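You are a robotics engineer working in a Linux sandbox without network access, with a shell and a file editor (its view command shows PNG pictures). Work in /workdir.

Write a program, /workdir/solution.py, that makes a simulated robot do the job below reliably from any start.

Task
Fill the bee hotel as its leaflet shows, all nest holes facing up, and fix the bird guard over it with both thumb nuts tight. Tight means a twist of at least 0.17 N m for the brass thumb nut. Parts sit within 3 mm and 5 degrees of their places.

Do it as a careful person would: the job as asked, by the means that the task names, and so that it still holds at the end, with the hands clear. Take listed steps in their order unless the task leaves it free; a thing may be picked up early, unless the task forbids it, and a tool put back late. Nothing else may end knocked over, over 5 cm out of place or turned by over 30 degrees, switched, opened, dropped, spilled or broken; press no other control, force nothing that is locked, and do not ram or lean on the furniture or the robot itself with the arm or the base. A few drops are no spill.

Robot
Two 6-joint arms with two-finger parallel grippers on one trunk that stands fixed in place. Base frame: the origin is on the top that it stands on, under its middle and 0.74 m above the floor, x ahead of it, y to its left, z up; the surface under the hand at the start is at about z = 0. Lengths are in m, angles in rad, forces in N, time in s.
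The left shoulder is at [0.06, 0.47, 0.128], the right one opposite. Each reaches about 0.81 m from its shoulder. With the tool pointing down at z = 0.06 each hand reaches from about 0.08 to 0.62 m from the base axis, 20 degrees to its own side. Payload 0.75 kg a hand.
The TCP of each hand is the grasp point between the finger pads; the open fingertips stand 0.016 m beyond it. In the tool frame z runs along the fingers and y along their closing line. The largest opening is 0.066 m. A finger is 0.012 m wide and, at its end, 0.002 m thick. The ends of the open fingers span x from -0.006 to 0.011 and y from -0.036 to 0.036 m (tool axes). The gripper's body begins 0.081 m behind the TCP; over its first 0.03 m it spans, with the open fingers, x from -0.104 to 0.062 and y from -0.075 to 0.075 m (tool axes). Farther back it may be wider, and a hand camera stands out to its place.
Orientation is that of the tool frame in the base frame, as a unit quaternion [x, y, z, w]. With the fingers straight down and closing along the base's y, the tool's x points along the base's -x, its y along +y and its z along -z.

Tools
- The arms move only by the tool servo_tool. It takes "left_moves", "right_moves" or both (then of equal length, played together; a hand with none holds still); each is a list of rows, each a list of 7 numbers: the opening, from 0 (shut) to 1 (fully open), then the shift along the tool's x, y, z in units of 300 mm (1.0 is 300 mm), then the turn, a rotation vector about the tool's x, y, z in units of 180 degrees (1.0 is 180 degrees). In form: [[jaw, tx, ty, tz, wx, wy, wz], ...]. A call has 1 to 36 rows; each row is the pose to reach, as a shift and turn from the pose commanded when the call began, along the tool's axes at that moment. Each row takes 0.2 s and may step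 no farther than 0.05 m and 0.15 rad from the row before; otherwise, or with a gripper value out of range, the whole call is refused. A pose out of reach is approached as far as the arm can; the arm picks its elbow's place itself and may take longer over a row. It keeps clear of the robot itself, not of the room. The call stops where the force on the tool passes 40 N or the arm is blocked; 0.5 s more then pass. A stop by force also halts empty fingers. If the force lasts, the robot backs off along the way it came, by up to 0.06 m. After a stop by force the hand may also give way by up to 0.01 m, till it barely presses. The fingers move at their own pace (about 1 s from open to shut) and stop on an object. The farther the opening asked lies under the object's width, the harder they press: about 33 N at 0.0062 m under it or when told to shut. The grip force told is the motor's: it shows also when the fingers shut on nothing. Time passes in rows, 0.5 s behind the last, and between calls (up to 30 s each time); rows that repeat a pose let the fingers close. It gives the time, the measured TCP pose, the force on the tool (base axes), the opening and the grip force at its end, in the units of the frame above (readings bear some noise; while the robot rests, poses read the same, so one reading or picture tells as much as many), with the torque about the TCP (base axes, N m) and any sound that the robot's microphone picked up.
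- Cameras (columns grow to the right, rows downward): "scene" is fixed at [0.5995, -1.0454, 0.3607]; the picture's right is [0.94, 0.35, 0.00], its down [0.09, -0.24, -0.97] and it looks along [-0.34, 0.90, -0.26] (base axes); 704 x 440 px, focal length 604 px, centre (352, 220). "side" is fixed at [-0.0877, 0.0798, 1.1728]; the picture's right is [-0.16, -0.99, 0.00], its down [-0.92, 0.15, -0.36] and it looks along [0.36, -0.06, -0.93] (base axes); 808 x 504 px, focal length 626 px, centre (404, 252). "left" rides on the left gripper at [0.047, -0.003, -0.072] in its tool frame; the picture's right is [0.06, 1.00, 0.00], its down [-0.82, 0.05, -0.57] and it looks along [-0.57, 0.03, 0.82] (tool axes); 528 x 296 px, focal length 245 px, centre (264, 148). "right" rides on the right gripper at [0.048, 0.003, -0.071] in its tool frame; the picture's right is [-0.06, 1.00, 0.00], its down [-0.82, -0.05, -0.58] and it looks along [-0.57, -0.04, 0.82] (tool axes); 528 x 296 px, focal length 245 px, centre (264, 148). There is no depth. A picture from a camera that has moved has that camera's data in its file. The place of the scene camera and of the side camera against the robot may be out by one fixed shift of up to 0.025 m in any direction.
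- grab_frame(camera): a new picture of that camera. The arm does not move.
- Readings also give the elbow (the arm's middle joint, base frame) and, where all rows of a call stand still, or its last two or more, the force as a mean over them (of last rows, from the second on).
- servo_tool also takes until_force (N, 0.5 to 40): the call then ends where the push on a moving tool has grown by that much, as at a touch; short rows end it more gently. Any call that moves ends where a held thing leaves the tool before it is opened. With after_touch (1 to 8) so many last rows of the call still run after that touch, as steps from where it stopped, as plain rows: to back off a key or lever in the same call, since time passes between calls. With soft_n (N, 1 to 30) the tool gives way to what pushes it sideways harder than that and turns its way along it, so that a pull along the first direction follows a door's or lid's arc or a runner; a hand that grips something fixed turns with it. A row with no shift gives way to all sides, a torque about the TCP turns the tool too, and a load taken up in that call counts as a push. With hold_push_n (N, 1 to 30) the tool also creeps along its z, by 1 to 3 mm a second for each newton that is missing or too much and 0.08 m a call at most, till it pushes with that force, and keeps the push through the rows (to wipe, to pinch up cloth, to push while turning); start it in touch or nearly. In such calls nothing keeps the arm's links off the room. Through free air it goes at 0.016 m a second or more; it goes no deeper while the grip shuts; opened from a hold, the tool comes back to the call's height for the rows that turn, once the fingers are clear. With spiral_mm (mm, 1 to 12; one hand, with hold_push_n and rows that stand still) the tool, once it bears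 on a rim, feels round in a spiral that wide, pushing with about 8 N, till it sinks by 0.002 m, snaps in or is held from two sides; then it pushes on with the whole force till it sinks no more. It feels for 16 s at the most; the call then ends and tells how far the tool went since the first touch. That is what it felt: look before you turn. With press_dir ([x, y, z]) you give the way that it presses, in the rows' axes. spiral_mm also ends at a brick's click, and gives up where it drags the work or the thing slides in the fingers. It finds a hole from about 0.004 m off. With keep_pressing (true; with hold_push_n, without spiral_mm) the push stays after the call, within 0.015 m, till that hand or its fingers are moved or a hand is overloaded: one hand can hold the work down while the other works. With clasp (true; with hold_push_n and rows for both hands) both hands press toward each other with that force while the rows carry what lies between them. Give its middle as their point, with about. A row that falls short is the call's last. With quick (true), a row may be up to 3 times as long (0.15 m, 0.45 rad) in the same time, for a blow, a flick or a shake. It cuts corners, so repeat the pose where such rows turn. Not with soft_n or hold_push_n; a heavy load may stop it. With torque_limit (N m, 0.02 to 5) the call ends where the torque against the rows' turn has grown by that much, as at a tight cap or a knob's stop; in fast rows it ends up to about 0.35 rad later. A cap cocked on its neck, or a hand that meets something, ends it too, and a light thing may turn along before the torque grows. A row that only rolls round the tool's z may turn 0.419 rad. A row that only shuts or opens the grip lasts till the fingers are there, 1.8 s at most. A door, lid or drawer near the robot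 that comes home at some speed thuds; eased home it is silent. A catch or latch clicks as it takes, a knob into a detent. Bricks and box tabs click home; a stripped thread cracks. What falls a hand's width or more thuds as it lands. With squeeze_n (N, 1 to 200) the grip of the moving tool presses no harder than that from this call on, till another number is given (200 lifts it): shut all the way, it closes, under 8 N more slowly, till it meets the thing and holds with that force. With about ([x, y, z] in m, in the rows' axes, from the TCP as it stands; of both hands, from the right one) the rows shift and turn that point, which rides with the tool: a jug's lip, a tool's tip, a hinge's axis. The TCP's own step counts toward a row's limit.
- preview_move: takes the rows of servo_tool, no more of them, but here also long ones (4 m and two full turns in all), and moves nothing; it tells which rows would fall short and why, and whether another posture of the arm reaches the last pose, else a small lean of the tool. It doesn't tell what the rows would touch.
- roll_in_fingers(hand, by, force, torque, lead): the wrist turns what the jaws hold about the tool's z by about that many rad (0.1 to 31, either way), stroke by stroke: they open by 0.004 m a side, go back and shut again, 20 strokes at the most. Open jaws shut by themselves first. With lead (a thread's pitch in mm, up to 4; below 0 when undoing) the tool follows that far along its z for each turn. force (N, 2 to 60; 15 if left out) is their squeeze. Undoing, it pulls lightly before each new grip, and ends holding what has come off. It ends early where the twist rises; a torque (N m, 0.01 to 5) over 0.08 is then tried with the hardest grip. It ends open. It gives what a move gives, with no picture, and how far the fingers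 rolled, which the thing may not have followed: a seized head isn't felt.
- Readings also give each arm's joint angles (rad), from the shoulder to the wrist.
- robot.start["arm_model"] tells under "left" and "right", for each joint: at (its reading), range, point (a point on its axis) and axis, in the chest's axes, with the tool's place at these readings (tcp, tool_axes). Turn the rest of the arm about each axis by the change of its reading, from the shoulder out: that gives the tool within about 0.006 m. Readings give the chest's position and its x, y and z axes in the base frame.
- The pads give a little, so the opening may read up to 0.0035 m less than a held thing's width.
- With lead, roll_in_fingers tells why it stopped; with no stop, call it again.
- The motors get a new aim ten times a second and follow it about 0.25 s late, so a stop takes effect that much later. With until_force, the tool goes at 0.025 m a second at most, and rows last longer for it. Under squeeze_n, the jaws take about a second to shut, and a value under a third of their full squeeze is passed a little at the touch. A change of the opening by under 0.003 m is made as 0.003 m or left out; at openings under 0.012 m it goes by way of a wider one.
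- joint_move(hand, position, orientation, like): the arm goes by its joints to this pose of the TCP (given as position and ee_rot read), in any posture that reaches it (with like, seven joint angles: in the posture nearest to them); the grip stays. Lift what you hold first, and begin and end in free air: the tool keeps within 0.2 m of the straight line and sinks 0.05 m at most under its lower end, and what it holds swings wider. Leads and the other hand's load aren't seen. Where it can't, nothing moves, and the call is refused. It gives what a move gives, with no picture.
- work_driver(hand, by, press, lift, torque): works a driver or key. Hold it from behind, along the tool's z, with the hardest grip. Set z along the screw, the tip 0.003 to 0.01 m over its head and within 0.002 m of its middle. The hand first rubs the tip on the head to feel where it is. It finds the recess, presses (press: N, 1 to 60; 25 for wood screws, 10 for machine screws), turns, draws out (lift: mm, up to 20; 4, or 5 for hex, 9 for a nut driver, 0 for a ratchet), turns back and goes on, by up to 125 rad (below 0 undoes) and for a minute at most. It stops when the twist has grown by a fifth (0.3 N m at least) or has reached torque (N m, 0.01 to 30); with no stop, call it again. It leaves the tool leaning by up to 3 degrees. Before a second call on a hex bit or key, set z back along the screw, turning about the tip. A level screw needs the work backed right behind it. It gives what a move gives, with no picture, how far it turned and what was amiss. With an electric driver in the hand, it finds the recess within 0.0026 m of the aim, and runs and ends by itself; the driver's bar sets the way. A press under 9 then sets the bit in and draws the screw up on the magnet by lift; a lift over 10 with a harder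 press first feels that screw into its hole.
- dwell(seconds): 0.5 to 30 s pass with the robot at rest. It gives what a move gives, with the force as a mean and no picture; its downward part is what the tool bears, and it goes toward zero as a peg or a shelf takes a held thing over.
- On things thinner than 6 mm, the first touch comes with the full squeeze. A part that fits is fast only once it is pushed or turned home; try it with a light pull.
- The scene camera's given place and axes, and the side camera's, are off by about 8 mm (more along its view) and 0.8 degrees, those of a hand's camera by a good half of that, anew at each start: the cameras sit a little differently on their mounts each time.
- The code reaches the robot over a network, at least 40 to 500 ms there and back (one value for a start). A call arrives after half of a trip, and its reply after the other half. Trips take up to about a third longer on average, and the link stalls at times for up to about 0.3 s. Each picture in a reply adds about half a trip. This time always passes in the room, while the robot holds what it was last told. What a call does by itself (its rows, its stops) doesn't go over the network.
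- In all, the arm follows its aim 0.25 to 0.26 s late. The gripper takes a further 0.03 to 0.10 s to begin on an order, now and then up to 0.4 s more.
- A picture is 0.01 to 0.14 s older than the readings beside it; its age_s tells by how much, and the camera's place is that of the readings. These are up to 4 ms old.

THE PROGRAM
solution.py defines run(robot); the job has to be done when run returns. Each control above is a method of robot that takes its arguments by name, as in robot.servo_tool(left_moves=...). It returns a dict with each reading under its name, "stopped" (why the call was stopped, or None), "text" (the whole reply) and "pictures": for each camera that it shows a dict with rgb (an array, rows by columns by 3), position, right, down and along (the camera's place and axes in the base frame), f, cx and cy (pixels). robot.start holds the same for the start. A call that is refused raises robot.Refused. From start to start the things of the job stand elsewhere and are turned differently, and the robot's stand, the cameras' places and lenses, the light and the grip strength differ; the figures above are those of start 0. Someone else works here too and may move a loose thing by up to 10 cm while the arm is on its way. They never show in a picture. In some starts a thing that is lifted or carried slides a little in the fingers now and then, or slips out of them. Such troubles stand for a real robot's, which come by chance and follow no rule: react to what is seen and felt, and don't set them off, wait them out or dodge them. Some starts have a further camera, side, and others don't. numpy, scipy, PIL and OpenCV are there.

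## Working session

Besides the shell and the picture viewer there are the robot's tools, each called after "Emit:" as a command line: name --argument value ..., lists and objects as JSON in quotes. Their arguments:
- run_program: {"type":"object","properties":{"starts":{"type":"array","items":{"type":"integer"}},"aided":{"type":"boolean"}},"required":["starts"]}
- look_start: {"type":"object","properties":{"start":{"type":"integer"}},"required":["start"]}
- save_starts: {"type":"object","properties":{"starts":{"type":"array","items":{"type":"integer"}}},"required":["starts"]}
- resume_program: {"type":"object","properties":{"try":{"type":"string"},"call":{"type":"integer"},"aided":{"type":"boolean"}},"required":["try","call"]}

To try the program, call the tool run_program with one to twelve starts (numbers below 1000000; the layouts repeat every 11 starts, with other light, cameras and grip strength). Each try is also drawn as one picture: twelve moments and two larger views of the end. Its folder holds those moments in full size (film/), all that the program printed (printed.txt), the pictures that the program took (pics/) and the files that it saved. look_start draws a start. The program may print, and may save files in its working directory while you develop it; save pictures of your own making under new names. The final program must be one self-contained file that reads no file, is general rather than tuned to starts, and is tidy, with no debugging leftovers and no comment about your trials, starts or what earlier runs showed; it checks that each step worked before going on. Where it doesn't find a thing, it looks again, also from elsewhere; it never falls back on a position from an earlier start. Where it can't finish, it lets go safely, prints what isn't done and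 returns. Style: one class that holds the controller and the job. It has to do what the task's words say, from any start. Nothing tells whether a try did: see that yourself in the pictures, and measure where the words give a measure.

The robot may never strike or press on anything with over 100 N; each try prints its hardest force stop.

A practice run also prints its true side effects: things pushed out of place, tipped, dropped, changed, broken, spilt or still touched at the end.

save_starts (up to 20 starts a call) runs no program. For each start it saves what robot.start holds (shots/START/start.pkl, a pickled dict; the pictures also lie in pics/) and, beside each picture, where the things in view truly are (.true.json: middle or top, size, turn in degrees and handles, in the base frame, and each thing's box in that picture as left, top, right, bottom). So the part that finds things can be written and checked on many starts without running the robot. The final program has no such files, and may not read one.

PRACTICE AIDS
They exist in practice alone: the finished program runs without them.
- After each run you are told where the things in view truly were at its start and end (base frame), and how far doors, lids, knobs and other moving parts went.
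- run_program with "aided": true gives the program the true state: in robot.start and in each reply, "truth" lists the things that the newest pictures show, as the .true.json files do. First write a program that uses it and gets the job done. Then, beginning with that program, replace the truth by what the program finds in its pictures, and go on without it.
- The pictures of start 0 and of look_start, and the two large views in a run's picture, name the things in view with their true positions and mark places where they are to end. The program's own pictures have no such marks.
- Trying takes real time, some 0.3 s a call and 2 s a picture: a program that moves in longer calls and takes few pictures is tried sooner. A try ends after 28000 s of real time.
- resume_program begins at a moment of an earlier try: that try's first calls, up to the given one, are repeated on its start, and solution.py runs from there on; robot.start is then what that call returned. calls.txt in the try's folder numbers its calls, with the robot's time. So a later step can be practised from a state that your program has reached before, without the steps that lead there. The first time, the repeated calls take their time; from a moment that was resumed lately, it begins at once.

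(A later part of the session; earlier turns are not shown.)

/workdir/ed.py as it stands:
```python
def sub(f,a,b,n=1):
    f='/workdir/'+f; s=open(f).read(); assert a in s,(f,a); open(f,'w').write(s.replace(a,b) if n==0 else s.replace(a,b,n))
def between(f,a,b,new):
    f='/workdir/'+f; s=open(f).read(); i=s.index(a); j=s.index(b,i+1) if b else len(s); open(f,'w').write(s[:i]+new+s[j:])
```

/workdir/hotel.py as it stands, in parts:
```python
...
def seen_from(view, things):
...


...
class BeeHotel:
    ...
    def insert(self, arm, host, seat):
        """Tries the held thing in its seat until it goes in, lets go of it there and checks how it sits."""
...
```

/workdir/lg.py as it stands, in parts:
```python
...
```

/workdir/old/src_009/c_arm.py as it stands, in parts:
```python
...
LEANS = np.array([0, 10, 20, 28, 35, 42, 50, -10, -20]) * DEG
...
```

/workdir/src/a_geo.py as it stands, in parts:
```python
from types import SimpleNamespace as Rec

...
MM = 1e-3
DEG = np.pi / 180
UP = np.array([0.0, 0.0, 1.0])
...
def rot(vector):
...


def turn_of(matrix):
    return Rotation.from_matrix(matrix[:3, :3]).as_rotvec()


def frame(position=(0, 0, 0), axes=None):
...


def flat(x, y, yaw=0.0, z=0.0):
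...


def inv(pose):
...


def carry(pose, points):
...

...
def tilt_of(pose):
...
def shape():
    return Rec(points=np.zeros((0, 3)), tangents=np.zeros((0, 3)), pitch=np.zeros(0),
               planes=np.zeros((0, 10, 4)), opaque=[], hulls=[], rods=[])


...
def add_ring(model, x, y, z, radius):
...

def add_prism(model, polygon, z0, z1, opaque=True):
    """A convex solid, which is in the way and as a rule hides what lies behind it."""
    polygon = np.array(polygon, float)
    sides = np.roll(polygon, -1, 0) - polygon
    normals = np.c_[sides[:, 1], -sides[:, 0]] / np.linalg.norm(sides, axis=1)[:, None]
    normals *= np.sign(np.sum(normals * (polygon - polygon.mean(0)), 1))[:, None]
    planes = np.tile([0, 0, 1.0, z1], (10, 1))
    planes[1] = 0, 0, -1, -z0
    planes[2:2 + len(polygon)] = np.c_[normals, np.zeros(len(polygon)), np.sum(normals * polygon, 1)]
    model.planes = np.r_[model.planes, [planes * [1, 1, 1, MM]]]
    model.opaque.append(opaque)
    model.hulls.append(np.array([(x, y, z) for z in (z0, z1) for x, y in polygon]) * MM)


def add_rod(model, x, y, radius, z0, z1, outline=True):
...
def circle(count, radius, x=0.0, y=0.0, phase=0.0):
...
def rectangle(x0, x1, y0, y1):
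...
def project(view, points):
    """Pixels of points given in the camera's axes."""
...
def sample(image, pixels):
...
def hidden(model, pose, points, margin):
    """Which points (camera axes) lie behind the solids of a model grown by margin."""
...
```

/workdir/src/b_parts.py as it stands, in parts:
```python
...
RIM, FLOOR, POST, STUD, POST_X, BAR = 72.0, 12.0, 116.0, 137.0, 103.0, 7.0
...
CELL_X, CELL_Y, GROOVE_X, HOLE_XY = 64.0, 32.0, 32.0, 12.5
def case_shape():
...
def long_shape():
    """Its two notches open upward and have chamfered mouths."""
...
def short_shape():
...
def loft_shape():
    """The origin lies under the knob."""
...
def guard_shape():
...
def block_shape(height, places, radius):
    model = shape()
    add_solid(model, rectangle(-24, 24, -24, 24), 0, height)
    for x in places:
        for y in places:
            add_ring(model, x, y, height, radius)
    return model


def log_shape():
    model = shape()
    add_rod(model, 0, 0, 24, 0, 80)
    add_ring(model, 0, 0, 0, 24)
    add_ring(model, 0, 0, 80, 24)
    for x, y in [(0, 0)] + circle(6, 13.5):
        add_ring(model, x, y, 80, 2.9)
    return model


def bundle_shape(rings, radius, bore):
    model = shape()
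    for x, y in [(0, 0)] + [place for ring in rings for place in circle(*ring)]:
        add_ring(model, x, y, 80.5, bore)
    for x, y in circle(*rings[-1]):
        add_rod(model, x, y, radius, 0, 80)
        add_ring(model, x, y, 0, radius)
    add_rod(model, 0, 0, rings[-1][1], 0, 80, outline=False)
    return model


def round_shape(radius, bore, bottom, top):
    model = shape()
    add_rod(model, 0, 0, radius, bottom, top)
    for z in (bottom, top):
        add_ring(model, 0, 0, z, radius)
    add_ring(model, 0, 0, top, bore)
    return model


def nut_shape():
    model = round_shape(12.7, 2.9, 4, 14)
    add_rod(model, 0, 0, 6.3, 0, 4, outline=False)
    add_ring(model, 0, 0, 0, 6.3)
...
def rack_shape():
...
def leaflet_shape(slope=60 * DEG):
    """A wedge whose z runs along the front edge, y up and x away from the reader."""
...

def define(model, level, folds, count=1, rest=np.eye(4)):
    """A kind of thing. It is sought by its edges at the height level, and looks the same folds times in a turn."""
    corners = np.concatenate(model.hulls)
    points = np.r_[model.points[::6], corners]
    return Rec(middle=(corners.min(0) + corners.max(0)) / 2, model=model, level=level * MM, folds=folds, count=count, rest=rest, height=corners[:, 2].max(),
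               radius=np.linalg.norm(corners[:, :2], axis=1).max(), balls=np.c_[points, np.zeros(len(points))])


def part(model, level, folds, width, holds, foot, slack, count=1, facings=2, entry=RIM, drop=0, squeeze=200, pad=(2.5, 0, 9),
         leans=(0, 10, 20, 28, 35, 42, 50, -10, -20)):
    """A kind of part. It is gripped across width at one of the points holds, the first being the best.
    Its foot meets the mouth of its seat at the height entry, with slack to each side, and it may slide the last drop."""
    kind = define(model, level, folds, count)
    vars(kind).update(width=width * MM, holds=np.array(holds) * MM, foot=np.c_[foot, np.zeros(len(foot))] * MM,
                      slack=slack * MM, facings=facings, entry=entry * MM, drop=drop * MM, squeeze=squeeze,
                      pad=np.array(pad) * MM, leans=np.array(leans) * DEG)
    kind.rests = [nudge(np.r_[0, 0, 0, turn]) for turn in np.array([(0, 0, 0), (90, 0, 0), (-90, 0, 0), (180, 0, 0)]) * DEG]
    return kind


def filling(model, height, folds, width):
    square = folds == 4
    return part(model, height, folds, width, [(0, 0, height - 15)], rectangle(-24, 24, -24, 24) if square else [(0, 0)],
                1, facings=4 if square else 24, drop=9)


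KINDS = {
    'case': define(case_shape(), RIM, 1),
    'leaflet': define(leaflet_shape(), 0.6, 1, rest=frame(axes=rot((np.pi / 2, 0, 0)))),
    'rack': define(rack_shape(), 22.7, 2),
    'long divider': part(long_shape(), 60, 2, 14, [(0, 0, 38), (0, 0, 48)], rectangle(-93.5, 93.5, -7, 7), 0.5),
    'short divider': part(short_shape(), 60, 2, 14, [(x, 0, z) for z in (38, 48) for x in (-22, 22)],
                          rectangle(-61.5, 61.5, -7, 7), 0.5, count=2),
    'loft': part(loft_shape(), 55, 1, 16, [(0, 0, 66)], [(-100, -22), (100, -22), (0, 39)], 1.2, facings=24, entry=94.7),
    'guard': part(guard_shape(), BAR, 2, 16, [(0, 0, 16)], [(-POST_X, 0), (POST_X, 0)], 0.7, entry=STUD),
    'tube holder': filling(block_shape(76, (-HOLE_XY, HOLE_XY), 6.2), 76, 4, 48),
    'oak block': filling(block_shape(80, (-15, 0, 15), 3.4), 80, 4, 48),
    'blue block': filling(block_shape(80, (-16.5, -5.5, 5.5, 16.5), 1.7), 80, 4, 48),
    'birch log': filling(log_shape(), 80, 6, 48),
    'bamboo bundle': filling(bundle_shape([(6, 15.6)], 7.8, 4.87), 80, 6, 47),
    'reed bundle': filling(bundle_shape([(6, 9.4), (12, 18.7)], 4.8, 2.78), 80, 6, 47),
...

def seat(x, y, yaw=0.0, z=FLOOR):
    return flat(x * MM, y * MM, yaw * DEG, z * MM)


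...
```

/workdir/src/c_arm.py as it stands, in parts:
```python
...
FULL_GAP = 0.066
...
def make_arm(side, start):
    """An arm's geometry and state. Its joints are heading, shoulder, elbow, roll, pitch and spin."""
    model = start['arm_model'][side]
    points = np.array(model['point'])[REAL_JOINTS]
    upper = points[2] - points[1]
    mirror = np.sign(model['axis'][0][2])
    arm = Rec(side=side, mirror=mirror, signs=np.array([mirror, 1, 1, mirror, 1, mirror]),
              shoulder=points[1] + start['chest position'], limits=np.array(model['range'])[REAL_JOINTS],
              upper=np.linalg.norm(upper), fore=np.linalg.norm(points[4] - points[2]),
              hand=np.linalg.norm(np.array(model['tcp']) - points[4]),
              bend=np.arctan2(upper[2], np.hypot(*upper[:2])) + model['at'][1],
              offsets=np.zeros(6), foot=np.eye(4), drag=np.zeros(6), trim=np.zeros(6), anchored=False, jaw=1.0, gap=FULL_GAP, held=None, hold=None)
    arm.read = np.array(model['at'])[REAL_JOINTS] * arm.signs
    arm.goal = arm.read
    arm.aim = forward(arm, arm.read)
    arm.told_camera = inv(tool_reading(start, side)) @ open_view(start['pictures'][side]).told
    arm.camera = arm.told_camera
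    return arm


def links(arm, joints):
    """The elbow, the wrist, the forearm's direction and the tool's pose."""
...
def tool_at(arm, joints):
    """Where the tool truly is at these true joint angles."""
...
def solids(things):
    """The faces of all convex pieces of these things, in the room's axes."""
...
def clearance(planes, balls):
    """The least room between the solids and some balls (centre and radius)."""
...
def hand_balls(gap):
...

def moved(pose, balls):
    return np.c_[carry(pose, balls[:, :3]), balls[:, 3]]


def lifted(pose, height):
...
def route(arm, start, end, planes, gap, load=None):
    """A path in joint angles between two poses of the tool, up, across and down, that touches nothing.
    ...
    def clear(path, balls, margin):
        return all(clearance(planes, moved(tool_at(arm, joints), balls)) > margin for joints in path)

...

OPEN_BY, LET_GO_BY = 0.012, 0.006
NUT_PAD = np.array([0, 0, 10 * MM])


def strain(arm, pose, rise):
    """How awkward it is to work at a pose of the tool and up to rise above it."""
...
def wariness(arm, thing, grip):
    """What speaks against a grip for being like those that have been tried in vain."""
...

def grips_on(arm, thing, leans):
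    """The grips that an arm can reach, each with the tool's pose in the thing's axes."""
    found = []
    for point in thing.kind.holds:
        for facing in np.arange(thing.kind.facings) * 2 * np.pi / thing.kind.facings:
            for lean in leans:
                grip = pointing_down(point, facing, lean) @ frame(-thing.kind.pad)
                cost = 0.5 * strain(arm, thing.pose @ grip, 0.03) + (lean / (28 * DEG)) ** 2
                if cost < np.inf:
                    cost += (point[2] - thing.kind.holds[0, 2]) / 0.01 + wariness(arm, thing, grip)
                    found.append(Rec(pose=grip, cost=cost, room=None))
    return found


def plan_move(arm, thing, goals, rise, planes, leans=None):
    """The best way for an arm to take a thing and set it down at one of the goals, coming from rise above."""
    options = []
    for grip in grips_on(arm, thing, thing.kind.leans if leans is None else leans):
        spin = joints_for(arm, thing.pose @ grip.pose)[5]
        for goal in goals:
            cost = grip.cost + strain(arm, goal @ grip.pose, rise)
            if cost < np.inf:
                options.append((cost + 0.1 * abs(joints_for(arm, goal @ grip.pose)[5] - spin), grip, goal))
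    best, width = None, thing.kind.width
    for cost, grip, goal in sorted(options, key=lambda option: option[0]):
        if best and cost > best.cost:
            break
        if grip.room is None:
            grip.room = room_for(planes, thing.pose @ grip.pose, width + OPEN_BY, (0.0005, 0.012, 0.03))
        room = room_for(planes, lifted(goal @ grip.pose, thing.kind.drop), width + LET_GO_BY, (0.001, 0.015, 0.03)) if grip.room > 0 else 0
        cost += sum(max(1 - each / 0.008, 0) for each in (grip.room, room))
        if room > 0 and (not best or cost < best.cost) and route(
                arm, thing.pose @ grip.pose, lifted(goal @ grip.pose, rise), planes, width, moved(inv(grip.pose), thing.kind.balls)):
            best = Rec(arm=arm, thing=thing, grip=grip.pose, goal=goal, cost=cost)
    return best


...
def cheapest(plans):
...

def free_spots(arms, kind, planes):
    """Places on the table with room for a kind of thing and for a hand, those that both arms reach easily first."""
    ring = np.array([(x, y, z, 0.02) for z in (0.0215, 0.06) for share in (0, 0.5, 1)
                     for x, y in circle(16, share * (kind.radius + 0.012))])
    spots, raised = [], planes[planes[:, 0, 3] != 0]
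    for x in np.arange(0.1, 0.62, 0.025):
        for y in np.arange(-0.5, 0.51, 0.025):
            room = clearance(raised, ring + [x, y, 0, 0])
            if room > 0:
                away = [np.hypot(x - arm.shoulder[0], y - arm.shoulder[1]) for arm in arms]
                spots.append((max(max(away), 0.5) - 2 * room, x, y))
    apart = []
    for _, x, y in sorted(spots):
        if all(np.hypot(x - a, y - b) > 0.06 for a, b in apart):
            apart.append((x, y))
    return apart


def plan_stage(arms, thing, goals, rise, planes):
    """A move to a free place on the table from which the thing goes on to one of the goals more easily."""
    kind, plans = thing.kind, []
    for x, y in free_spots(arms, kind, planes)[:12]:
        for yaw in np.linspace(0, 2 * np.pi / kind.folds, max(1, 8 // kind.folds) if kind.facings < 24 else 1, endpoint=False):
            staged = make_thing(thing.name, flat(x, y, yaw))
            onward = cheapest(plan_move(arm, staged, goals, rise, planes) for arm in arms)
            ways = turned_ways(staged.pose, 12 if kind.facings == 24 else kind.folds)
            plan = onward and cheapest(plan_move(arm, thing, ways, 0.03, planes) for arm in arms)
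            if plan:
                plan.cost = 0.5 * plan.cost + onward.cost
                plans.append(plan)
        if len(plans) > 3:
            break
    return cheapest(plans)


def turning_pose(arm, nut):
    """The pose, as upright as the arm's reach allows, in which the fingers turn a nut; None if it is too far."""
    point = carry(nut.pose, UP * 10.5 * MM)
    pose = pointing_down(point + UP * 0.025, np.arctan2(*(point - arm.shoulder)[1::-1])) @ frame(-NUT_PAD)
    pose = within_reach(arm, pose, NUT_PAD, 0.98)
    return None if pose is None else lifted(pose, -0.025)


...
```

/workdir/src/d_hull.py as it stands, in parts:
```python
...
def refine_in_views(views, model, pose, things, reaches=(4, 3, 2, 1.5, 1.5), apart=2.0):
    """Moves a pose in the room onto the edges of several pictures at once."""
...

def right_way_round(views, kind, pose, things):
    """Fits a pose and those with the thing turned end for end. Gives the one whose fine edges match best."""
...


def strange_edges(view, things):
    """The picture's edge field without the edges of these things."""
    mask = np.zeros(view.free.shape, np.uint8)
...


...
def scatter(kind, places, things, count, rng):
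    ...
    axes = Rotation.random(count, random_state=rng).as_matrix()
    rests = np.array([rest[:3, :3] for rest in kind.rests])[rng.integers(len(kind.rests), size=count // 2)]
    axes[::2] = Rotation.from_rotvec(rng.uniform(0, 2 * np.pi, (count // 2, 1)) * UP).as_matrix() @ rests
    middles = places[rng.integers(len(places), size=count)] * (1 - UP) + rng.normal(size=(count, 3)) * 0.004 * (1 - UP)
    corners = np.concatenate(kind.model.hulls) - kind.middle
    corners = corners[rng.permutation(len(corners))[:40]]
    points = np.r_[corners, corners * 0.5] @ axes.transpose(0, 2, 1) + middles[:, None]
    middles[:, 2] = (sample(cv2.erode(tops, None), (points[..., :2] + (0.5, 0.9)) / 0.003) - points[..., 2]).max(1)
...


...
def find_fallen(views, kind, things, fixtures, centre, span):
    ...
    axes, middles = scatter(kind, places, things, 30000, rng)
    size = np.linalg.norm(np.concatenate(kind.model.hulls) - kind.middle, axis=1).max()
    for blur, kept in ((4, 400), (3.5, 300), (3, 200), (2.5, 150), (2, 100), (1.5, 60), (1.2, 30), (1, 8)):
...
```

```bash
cd /workdir && cp -r src old/src_018 && cat > /tmp/e1.py <<'EOF'
import sys; sys.path.insert(0,'/workdir')
from ed import *
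# ---- shapes: bores
sub('src/a_geo.py',"planes=np.zeros((0, 10, 4)), opaque=[], hulls=[], rods=[])","planes=np.zeros((0, 10, 4)), opaque=[], hulls=[], rods=[], bores=[])")
sub('src/a_geo.py','''def add_prism(model,''','''def add_bore(model, x, y, z, radius):
    add_ring(model, x, y, z, radius)
    model.bores.append(np.array([(a, b, z) for a, b in circle(6, 0.4 * radius, x, y) + circle(6, 1.3 * radius, x, y)]) * MM)


def add_prism(model,''')
sub('src/a_geo.py','''def turn_of(matrix):''','''def unit(vector):
    return vector / np.linalg.norm(vector)


def turn_of(matrix):''')
sub('src/b_parts.py',"add_ring(model, x, y, height, radius)","add_bore(model, x, y, height, radius)")
sub('src/b_parts.py',"add_ring(model, x, y, 80, 2.9)","add_bore(model, x, y, 80, 2.9)")
sub('src/b_parts.py',"add_ring(model, x, y, 80.5, bore)","add_bore(model, x, y, 80.5, bore)")
sub('src/b_parts.py','''def round_shape(radius, bore, bottom, top):
    model = shape()
    add_rod(model, 0, 0, radius, bottom, top)
    for z in (bottom, top):
        add_ring(model, 0, 0, z, radius)
    add_ring(model, 0, 0, top, bore)
    return model


def nut_shape():
    model = round_shape(12.7, 2.9, 4, 14)
''','''def round_shape(radius, bottom, top):
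    model = shape()
    add_rod(model, 0, 0, radius, bottom, top)
    for z in (bottom, top):
        add_ring(model, 0, 0, z, radius)
    return model


def tube_shape():
    model = round_shape(6, 0, 84)
    add_bore(model, 0, 0, 84, 4)
    return model


def nut_shape():
    model = round_shape(12.7, 4, 14)
    add_ring(model, 0, 0, 14, 2.9)
''')
between('src/b_parts.py','def define(','def seat(','''def define(model, level, folds, count=1, rest=np.eye(4)):
    """A kind of thing. It is sought by its edges at the height level, and looks the same folds times in a turn."""
    corners = np.concatenate(model.hulls)
    points, middle = np.r_[model.points[::6], corners], (corners.min(0) + corners.max(0)) / 2
    return Rec(model=model, level=level * MM, folds=folds, count=count, rest=rest, turns=None,
               corners=corners, middle=middle, height=corners[:, 2].max(),
               radius=np.linalg.norm(corners[:, :2], axis=1).max(), balls=np.c_[points, np.zeros(len(points))])


def part(model, level, folds, width, holds, foot, slack, count=1, facings=2, entry=RIM, drop=0, squeeze=200, pad=9,
         spots=None, turns=(1, 1, 0, 1, 1, 2)):
    """A kind of part. It is gripped across width at one of the points holds, the first being the best.

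    Its foot meets the mouth of its seat at the height entry, with slack to each side, and it may slide the last drop.
    When it has fallen it is gripped at one of the spots. With its x, y, z, -x, -y or -z upward, turns tells how many
    quarter turns stand it up.
    """
    kind = define(model, level, folds, count)
    vars(kind).update(width=width * MM, holds=np.array(holds) * MM, foot=np.c_[foot, np.zeros(len(foot))] * MM,
                      slack=slack * MM, facings=facings, entry=entry * MM, drop=drop * MM, squeeze=squeeze,
                      pad=np.array([2.5, 0, pad]) * MM, spots=np.array(spots or holds) * MM, turns=turns)
    return kind


def divider(model, length, holds, spots, count):
    return part(model, 60, 2, 14, [(x, 0, z) for z in (38, 48) for x in holds], rectangle(-length / 2, length / 2, -7, 7),
                0.5, count, spots=[(x, 0, 30) for x in spots], turns=(1, 2, 0, 1, 2, 2))


def filling(model, height, folds, width):
    square = folds == 4
    return part(model, height, folds, width, [(0, 0, height - 15)], rectangle(-24, 24, -24, 24) if square else [(0, 0)],
                1, facings=4 if square else 24, drop=9, spots=[(0, 0, height / 2 + z) for z in (0, -12, 12, -25, 25)])


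KINDS = {
    'case': define(case_shape(), RIM, 1),
    'leaflet': define(leaflet_shape(), 0.6, 1, rest=frame(axes=rot((np.pi / 2, 0, 0)))),
    'rack': define(rack_shape(), 22.7, 2),
    'long divider': divider(long_shape(), 187, [0], [0, -16, 16, -52, 52], 1),
    'short divider': divider(short_shape(), 123, [-22, 22], [-17, 17, -40, 40], 2),
    'loft': part(loft_shape(), 55, 1, 16, [(0, 0, 66)], [(-100, -22), (100, -22), (0, 39)], 1.2, facings=24, entry=94.7),
    'guard': part(guard_shape(), BAR, 2, 16, [(0, 0, 16)], [(-POST_X, 0), (POST_X, 0)], 0.7, entry=STUD,
                  turns=(9, 9, 0, 9, 9, 9)),
    'tube holder': filling(block_shape(76, (-HOLE_XY, HOLE_XY), 6.2), 76, 4, 48),
    'oak block': filling(block_shape(80, (-15, 0, 15), 3.4), 80, 4, 48),
    'blue block': filling(block_shape(80, (-16.5, -5.5, 5.5, 16.5), 1.7), 80, 4, 48),
    'birch log': filling(log_shape(), 80, 6, 48),
    'bamboo bundle': filling(bundle_shape([(6, 15.6)], 7.8, 4.87), 80, 6, 47),
    'reed bundle': filling(bundle_shape([(6, 9.4), (12, 18.7)], 4.8, 2.78), 80, 6, 47),
    'tube': part(tube_shape(), 84, 24, 12, [(0, 0, 70)], [(0, 0)], 0.5, count=4, facings=24, entry=FLOOR + 76, drop=5,
                 squeeze=8, spots=[(0, 0, z) for z in (42, 28, 56, 14, 70)]),
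    'nut': part(nut_shape(), 14, 24, 25, [(0, 0, 9)], [(0, 0)], 0.6, count=2, facings=24, entry=STUD, pad=10.5)}
CASE = KINDS['case'].model


def make_thing(name, pose):
    """A thing that sits in another has that for its host, and its seat in the host's axes.

    Its berths are the hosts and seats into which it may have slipped, and tried holds the grips taken where it stands.
    """
    return Rec(name=name, kind=KINDS[name], model=KINDS[name].model, pose=pose, host=None, seat=None, lost=False,
               berths=[], tried=[])


def heights(kind, pose):
    return carry(pose, kind.corners)[:, 2]


def stands(thing):
    """Whether a thing sits in a seat, or upright on the table."""
    return bool(thing.host) or (tilt_of(thing.pose) < 6 * DEG and thing.pose[2, 3] < 5 * MM)


''')
# ---- arm
sub('src/c_arm.py',"anchored=False, jaw=1.0, gap=FULL_GAP, held=None, hold=None)","anchored=False,\n              jaw=1.0, gap=FULL_GAP, held=None, hold=None, width=None)")
sub('src/c_arm.py','''def moved(pose, balls):''','''def arm_balls(arm, joints, balls):
    """Balls given in the tool's axes together with those of the forearm's lower end, in the room's axes."""
    _, wrist, along, tool = links(arm, joints)
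    return moved(arm.foot, np.r_[moved(tool, balls), [np.r_[wrist - back * along, 0.03] for back in (0.05, 0.1, 0.15)]])


def moved(pose, balls):''')
sub('src/c_arm.py',"clearance(planes, moved(tool_at(arm, joints), balls)) > margin","clearance(planes, arm_balls(arm, joints, balls)) > margin")
sub('src/c_arm.py',"OPEN_BY, LET_GO_BY = 0.012, 0.006\n","OPEN_BY, LET_GO_BY = 0.012, 0.006\nLEANS = np.array([0, 10, 20, 28, 35, 42, 50, -10, -20]) * DEG\n")
sub('src/c_arm.py',"def grips_on(arm, thing, leans):","def grips_on(arm, thing):")
sub('src/c_arm.py',"for lean in leans:","for lean in LEANS:")
sub('src/c_arm.py',"def plan_move(arm, thing, goals, rise, planes, leans=None):","def plan_move(arm, thing, goals, rise, planes):")
sub('src/c_arm.py',"grips_on(arm, thing, thing.kind.leans if leans is None else leans)","grips_on(arm, thing)")
sub('src/c_arm.py',"best = Rec(arm=arm, thing=thing, grip=grip.pose, goal=goal, cost=cost)","best = Rec(arm=arm, thing=thing, grip=grip.pose, width=width, opening=width + OPEN_BY, goal=goal, cost=cost)")
sub('src/c_arm.py','''def free_spots(arms, kind, planes):
    """Places on the table with room for a kind of thing and for a hand, those that both arms reach easily first."""''','''def free_spots(arms, radius, planes):
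    """Places on the table with room for a thing and for a hand, those that both arms reach easily first."""''')
sub('src/c_arm.py',"share * (kind.radius + 0.012)","share * (radius + 0.012)")
sub('src/c_arm.py',"free_spots(arms, kind, planes)[:12]","free_spots(arms, kind.radius, planes)[:12]")
sub('src/c_arm.py','''def turning_pose(''','''def closing_lines(thing):
    """The nearly level lines, in a thing's axes, along which the fingers can close on it, each with its width there."""
    kind, up = thing.kind, thing.pose[2, :3]
    if kind.facings == 24 and abs(up[2]) < 0.98:
        lines = [(unit(np.cross(up, UP)), kind.width)]
    else:
        lines = [(np.r_[y, x, 0], kind.width) for x, y in circle(min(kind.facings, 12), 1)[:min(kind.facings, 12) // 2]]
    if kind.turns[1] == 2:
        lines.append((UP, kind.height))
    return [(line * sign, width) for line, width in lines for sign in (1, -1) if abs(line @ up) < 0.62]


def backed(pose, distance):
    """A pose of the tool drawn back as steeply as it can be, square to the fingers' closing line."""
    return frame(unit(UP - pose[:3, 1] * pose[2, 1]) * distance) @ pose


def grips_on_fallen(arm, thing):
    """The grips that an arm can reach on a thing that lies any way up, some with the fingers' very tips."""
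    kind, up, found = thing.kind, thing.pose[2, :3], []
    for line, width in closing_lines(thing):
        down = unit(line * (line @ up) - up)
        for spot, lean, short in product(kind.spots, np.arange(-50, 51, 5) * DEG, (0, 3 * MM, 5 * MM)):
            axes = np.c_[np.cross(line, down), line, down] @ rot((0, lean, 0))
            grip = frame(spot, axes) @ frame(-UP * short - (2.5 * MM, 0, 9 * MM))
            cost = strain(arm, thing.pose @ grip, 0.03) + (lean / (50 * DEG)) ** 2 + 8 * (line @ up) ** 2
            if cost < np.inf:
                cost += np.linalg.norm(spot - kind.middle) / 0.015 + short / (4 * MM) + wariness(arm, thing, grip)
                found.append(Rec(arm=arm, thing=thing, grip=grip, width=width, cost=cost, room=None,
                                 opening=min(width + 1.5 * OPEN_BY, FULL_GAP)))
    return found


def rests_from(kind, grip, turns):
    """The poses at the origin in which a grip can stand a thing on the table, so that so many quarter turns are left."""
    line = grip[:3, 1].round() if kind.facings < 24 else unit(grip[:3, 1] * (1 - UP))
    first = np.eye(3)[0] if line[2] else UP
    ups = [up for each in (first, np.cross(line, first)) for up in (each, -each)
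           if up @ grip[:3, 2] < -0.6 and kind.turns[np.argmax(np.r_[up, -up])] == turns]
    poses = [frame(axes=np.array([np.cross(line, up), line, up])) @ frame(-kind.middle) for up in ups]
    return [lifted(pose, -heights(kind, pose).min()) for pose in poses]


def room_about(plan, pose, planes):
    """The room for the open hand on its way to a thing at this pose; none if it would touch the thing itself."""
    hand, own = hand_balls(plan.opening), solids([Rec(model=plan.thing.model, pose=pose)])
    way = [moved(backed(pose @ plan.grip, distance), hand) for distance in (0, 0.012, 0.03, 0.06, 0.1)]
    return min(clearance(planes, balls) * (clearance(own, balls) > MM) for balls in way)


def plan_rest(arms, plan, planes, spots, turns, start):
    """Where to stand a gripped thing with so many quarter turns left, so that the next of them can be made."""
    arm, kind = plan.arm, plan.thing.kind
    goals = [flat(x, y, yaw) @ rest for rest in rests_from(kind, plan.grip, turns) for x, y in spots
             for yaw in np.arange(0, 360, 30) * DEG]
    if not goals or room_about(plan, goals[0], planes[planes[:, 0, 3] == 0]) <= 0:
        return None
    costs = [strain(arm, goal @ plan.grip, 0.03) + 0.1 * (i // 12) for i, goal in enumerate(goals)]
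    for i in np.argsort(costs)[:min(np.isfinite(costs).sum(), 40)]:
        room = room_about(plan, goals[i], planes)
        if room > 0 and route(arm, start, lifted(goals[i], 0.02) @ plan.grip, planes, plan.width,
                              moved(inv(plan.grip), kind.balls)):
            if not turns or plan_righting(arms, make_thing(plan.thing.name, goals[i]), planes, spots, turns - 1, 0):
                return Rec(goal=goals[i], cost=costs[i] + max(1 - room / 0.004, 0))
    return None


def plan_righting(arms, thing, planes, spots, turns, patience=3):
    """A grip and a place that leave a fallen thing so many quarter turns from upright; None if there are none."""
    plans = [plan for arm in arms for plan in grips_on_fallen(arm, thing) if rests_from(thing.kind, plan.grip, turns)]
    found = []
    for plan in sorted(plans, key=lambda plan: plan.cost):
        room = room_about(plan, thing.pose, planes)
        rest = room > 0.3 * MM and plan_rest(arms, plan, planes, spots, turns, thing.pose @ plan.grip)
        if rest:
            plan.goal, plan.cost = rest.goal, plan.cost + rest.cost + 2 * max(1 - room / 0.003, 0)
            found.append(plan)
        if len(found) > patience:
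            break
    return cheapest(found)


def turning_pose(''')
sub('src/a_geo.py',"from types import","from itertools import product\nfrom types import")
# ---- finding the fallen
between('src/d_hull.py','def right_way_round','def strange_edges','''def hollowness(views, model, pose, things):
    """How much darker than their rims a model's bores look, in the mean of the views that face them."""
    shades = []
    for view, bore in product(views, model.bores):
        local = inv(view.camera) @ pose
        points = carry(local, bore)
        pixels = project(view, points)
        if (unit(points[0]) @ local[:3, 2] < -0.35 and (pixels > 0).all() and (pixels < view.size).all()
                and sample(view.free, pixels).min() > 0.5
                and not any(hidden(*other, points, 0).any() for other in seen_from(view, things))):
            light = np.log(sample(view.rgb, pixels).sum(1) + 20)
            shades.append(light[6:].mean() - light[:6].mean())
    return np.sum(shades) / (len(shades) + 0.5)


def right_way_round(views, kind, pose, things):
    """Fits a pose and those with the thing turned end for end. Gives the one whose fine edges and bores match best."""
    ways = [pose @ frame(kind.middle, rot(turn)) @ frame(-kind.middle) for turn in np.pi * np.diag([1, 1, 0])]
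    fits = [refine_in_views(views, kind.model, way, things) for way in ways]
    print([(round(refine_in_views(views, kind.model, fit.pose, things, (1.5,), 0).match,2), round(hollowness(views, kind.model, fit.pose, things),2)) for fit in fits], end=' ')  #D
    return max(fits, key=lambda fit: refine_in_views(views, kind.model, fit.pose, things, (1.5,), 0).match
               + 0.5 * hollowness(views, kind.model, fit.pose, things))


''')
sub('src/d_hull.py','''    rests = np.array([rest[:3, :3] for rest in kind.rests])[rng.integers(len(kind.rests), size=count // 2)]
''','''    rests = Rotation.from_euler('x', rng.integers(4, size=(count // 2, 1)) * np.pi / 2).as_matrix()
''')
sub('src/d_hull.py','''    corners = np.concatenate(kind.model.hulls) - kind.middle
    corners = corners[rng.permutation(len(corners))[:40]]
''','''    corners = rng.permutation(kind.corners)[:40] - kind.middle
''')
sub('src/d_hull.py',"np.linalg.norm(np.concatenate(kind.model.hulls) - kind.middle, axis=1).max()","np.linalg.norm(kind.corners - kind.middle, axis=1).max()")
EOF
python /tmp/e1.py && ./build.sh && python t21.py '018_start*'
```

```text
[(np.float64(0.74), np.float64(0.0)), (np.float64(0.74), np.float64(0.0)), (np.float64(0.81), np.float64(0.0))] 0 start0/ long divider 4s match 0.83 n 1709 ev 477 mid [186.75 292.02  30.54] off 4 tilt 0
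[(np.float64(0.67), np.float32(-0.0)), (np.float64(0.67), np.float32(-0.0)), (np.float64(0.88), np.float64(0.0))] 1 start0/ oak block 4s match 0.90 n 484 ev 168 mid [ 350.51 -211.96   38.58] off 148 tilt 179
[(np.float64(0.77), np.float64(0.0)), (np.float64(0.78), np.float64(0.0)), (np.float64(0.78), np.float32(0.68))] 2 start0/ tube 4s match 0.79 n 390 ev 94 mid [ 173.15 -202.16   29.81] off 45 tilt 90
[(np.float64(0.31), np.float64(0.0)), (np.float64(0.28), np.float64(0.0)), (np.float64(0.31), np.float64(0.0))] 3 start0/ nut 4s match 0.30 n 223 ev -56 mid [ 366.82 -227.31    4.63] off 45 tilt 72
[(np.float64(0.65), np.float32(0.01)), (np.float64(0.66), np.float32(0.01)), (np.float64(0.71), np.float64(0.0))] 4 start0/ birch log 2s match 0.71 n 289 ev 46 mid [589.   -99.78  37.3 ] off 131 tilt 179
[(np.float64(0.22), np.float64(0.0)), (np.float64(0.27), np.float64(0.0)), (np.float64(0.88), np.float64(0.0))] 5 start0/ loft 4s match 0.90 n 1964 ev 681 mid [290.26 291.88  41.19] off 27 tilt 0
[(np.float64(0.64), np.float64(0.0)), (np.float64(0.64), np.float64(0.0)), (np.float64(0.75), np.float64(0.0))] 6 start1/ short divider 3s match 0.75 n 1036 ev 206 mid [ 367.09 -179.35   31.19] off 26 tilt 0
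[(np.float64(0.68), np.float32(-0.0)), (np.float64(0.69), np.float32(-0.0)), (np.float64(0.7), np.float64(0.0))] 7 start1/ reed bundle 5s match 0.70 n 1200 ev 185 mid [ 486.12 -193.07   24.55] off 100 tilt 90
[(np.float64(0.79), np.float32(0.4)), (np.float64(0.8), np.float32(0.43)), (np.float64(0.84), np.float64(0.0))] 8 start1/ tube 4s match 0.83 n 356 ev 101 mid [ 255.93 -200.01   23.12] off 50 tilt 66
[(np.float64(0.66), np.float32(0.02)), (np.float64(0.67), np.float32(0.02)), (np.float64(0.78), np.float64(0.0))] 9 start2/ tube holder 4s match 0.78 n 797 ev 186 mid [ 503.45 -217.94   24.31] off 68 tilt 90
[(np.float64(0.72), np.float64(0.0)), (np.float64(0.72), np.float64(0.0)), (np.float64(0.71), np.float64(0.0))] 10 start2/ bamboo bundle 4s match 0.78 n 492 ev 115 mid [531.47 -48.11  25.13] off 153 tilt 89
[(np.float64(0.71), np.float64(0.0)), (np.float64(0.7), np.float64(0.0)), (np.float64(0.79), np.float64(0.0))] 11 start2/ short divider 3s match 0.81 n 940 ev 240 mid [ 445.6  -131.26    7.25] off 44 tilt 89
[(np.float64(0.93), np.float64(0.0)), (np.float64(0.94), np.float64(0.0)), (np.float64(0.85), np.float32(1.23))] 12 start2/ tube 3s match 0.93 n 280 ev 106 mid [ 257.38 -238.31   47.11] off 2 tilt 0
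[(np.float64(0.59), np.float64(0.0)), (np.float64(0.59), np.float64(0.0)), (np.float64(0.83), np.float64(0.0))] 13 start2/ nut 4s match 0.84 n 339 ev 98 mid [259.07 -51.01   7.11] off 1 tilt 1
[(np.float64(0.75), np.float64(0.0)), (np.float64(0.75), np.float64(0.0)), (np.float64(0.81), np.float64(0.0))] 14 start2/ long divider 4s match 0.83 n 1840 ev 508 mid [213.42 366.5   30.51] off 3 tilt 0
[(np.float64(0.63), np.float64(0.0)), (np.float64(0.63), np.float64(0.0)), (np.float64(0.88), np.float64(0.0))] 15 start3/ long divider 4s match 0.89 n 1518 ev 523 mid [243.21 372.55   7.43] off 25 tilt 90
[(np.float64(0.92), np.float64(0.0)), (np.float64(0.93), np.float64(0.0)), (np.float64(0.93), np.float32(1.64))] 16 start3/ tube 4s match 0.94 n 320 ev 125 mid [ 250.96 -235.94   47.58] off 2 tilt 1
[(np.float64(0.62), np.float64(0.0)), (np.float64(0.62), np.float64(0.0)), (np.float64(0.85), np.float64(0.0))] 17 start3/ nut 3s match 0.87 n 252 ev 79 mid [ 140.44 -127.36    6.32] off 56 tilt 1
[(np.float64(0.63), np.float32(-0.01)), (np.float64(0.64), np.float32(-0.01)), (np.float64(0.69), np.float64(0.0))] 18 start3/ birch log 4s match 0.70 n 382 ev 58 mid [ 382.11 -228.43   22.78] off 108 tilt 89
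[(np.float64(0.21), np.float64(0.0)), (np.float64(0.29), np.float64(0.0)), (np.float64(0.86), np.float64(0.0))] 19 start3/ loft 4s match 0.86 n 2056 ev 633 mid [180.33 196.92  41.19] off 12 tilt 0
```

```bash
cd /workdir && python lg.py 017_start1{1,2,3,4,5,6} && grep -h "run-up" runs/017_start1[2356]/log.txt | python -c "
import sys,re,numpy as np
M=[[float(x) for x in re.findall(r'\[(.*?)\]',l)[1].split()] for l in sys.stdin]
d=np.linalg.norm(M,axis=1); print(len(d),np.percentile(d,[50,90,99,99.9,100]))"
```

```text
017_start11 71:longL10. 104:shorR20. 139:shorR10. 173:loftL28. 210:bambR20. 244:blueR10. 274:reedR0. 304:oakR20. 335:tubeR10. 367:bircL35. 400:tubeR10. 434:tubeR10. 469:tubeR10. 501:tubeR10. 536:guarL20x.B. 583:nutR20. 611:screL0! {twist 0.30 n 9 idle 0.06} 733:nutR0 [752 the grip on the nut failed] 753:nutR0 [770 the grip on the nut failed] 771:nutR0 [788 the grip on the nut failed] 789:nutR0 [806 the grip on the nut failed] 807:nutR0. 833:screR0! {twist 0.28 n 10 idle 0.09}
017_start12 71:longL0. 110:shorR0 132:shorL28. 170:shorR28. 210:loftL0. 246:bambR35. 279:blueL28. 313:reedR28.B. 355:oakR20(s-6) 374:oakL0! [391 the oak block slipped out of the fingers] <oak block [(np.float32(0.38), 0.14, array([-0.16, 0.02]))]> <oak block [(np.float32(0.34), 0.21, array([-0.19, 0.21]))]> <oak block [(np.float32(0.44), 0.31, array([0.37, 0.29]))]> [451 the oak block is nowhere to be seen]
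017_start13 71:longL0. 106:shorR0 128:shorL20. 166:shorR10 188:shorL20x. 228:loftL10 [237 the loft is not where it was] <loft [(np.float32(0.95), 0.85, array([ 0.01, -0.08]))]> 247:loftL10x. 290:bambL20. 321:blueL0. 353:reedR28. 385:oakR20 404:oakL0. 437:tubeR28.B. 480:bircR20(s-6).B. 522:tubeL20.B.Bx. 581:tubeL28. 616:tubeR35xx. 668:tubeR28. 699:guarL0. 729:nutL0. 757:screL0 {twist 0.01 n 16 idle 0.07}! {twist 0.26 n 16 idle 0.07} {twist 0.26 n 16 idle 0.07} {twist 0.28 n 3 idle 0.07} 941:nutR20. 982:screL0! {twist 0.29 n 14 idle 0.07}
017_start14 71:longL0(s-8).B.B.Bx.B.Bx.B.B.B.B(s6)xx. [229 there is no room for the fingers](s5) 237:longL0xxx.B. 321:shorL28. 355:shorR0 376:shorL10. 410:loftL10x. 453:bambR0 472:bambL0. 504:blueR35. 536:reedR20. 568:oakR42. 599:tubeR28. 633:bircR20. 664:tubeL20. 698:tubeL28. 732:tubeR28x. 772:tubeR28xxxxxxxxxxxxxxx. 917:guarL0. 949:nutL10. 973:screL0 {twist 0.05 n 16 idle 0.05}! {twist 0.30 n 5 idle 0.05} 1113:nutR20. 1146:screL0! {twist 0.29 n 16 idle 0.05}
017_start15 71:longL0. 108:shorR20x. 162:shorR20x. 214:loftL0.B. 263:bambL10. 293:blueL42. 323:reedR35. 357:oakR10. 390:tubeR20xx. 441:bircR28. 479:tubeR20. 520:tubeR20. {seat 0.81 -3.6} 556:tubeR20.Bx. {seat 0.95 -6.2} 607:tubeR20. {seat 0.79 -3.2} 641:guarL10. 670:nutR20. {seat 0.96 -4.2} 703:screL0! {twist 0.29 n 5 idle 0.07} 829:nutR28. 858:screL10 {twist 0.01 n 16 idle 0.08} {twist 0.03 n 16 idle 0.08}! {twist 0.29 n 8 idle 0.08}
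017_start16 71:longL0(s-7). 106:shorR20. 143:shorR10. 179:loftL0. 215:bambL0 [223 the bamboo bundle is not where it was] <bamboo bundle [(np.float32(0.93), 0.95, array([-0.04, -0.06]> 233:bambL0. 264:blueR20. 297:reedR20. 327:oakR0. 357:tubeR10(s-5)xx. 401:bircR35. 434:tubeR0. {seat 0.75 -3.1} 467:tubeR10. 498:tubeR0x. 541:tubeR10. 573:guarL10xxxxx. 639:nutR0. 667:screR0! {twist 0.26 n 16 idle 0.05} {twist 0.25 n 16 idle 0.05} {twist 0.24 n 16 idle 0.05} 839:nutR20 [841 no clear way for the right arm] 842:nutR20 [844 no clear way for the right arm] 845:nutR20 [847 no clear way for the right arm] 848:nutR20 [850 no clear way for the right arm] 851:nutR20 [853 no clear way for the right arm] 854:nutR20 [856 no clear way for the right arm] 857:nutR20 [859 no clear way for the right arm] 860:nutR20 [862 no clear way for the right arm]
532 [ 1.25075975  2.8006352   9.98790982 19.70196468 30.10975589]
```

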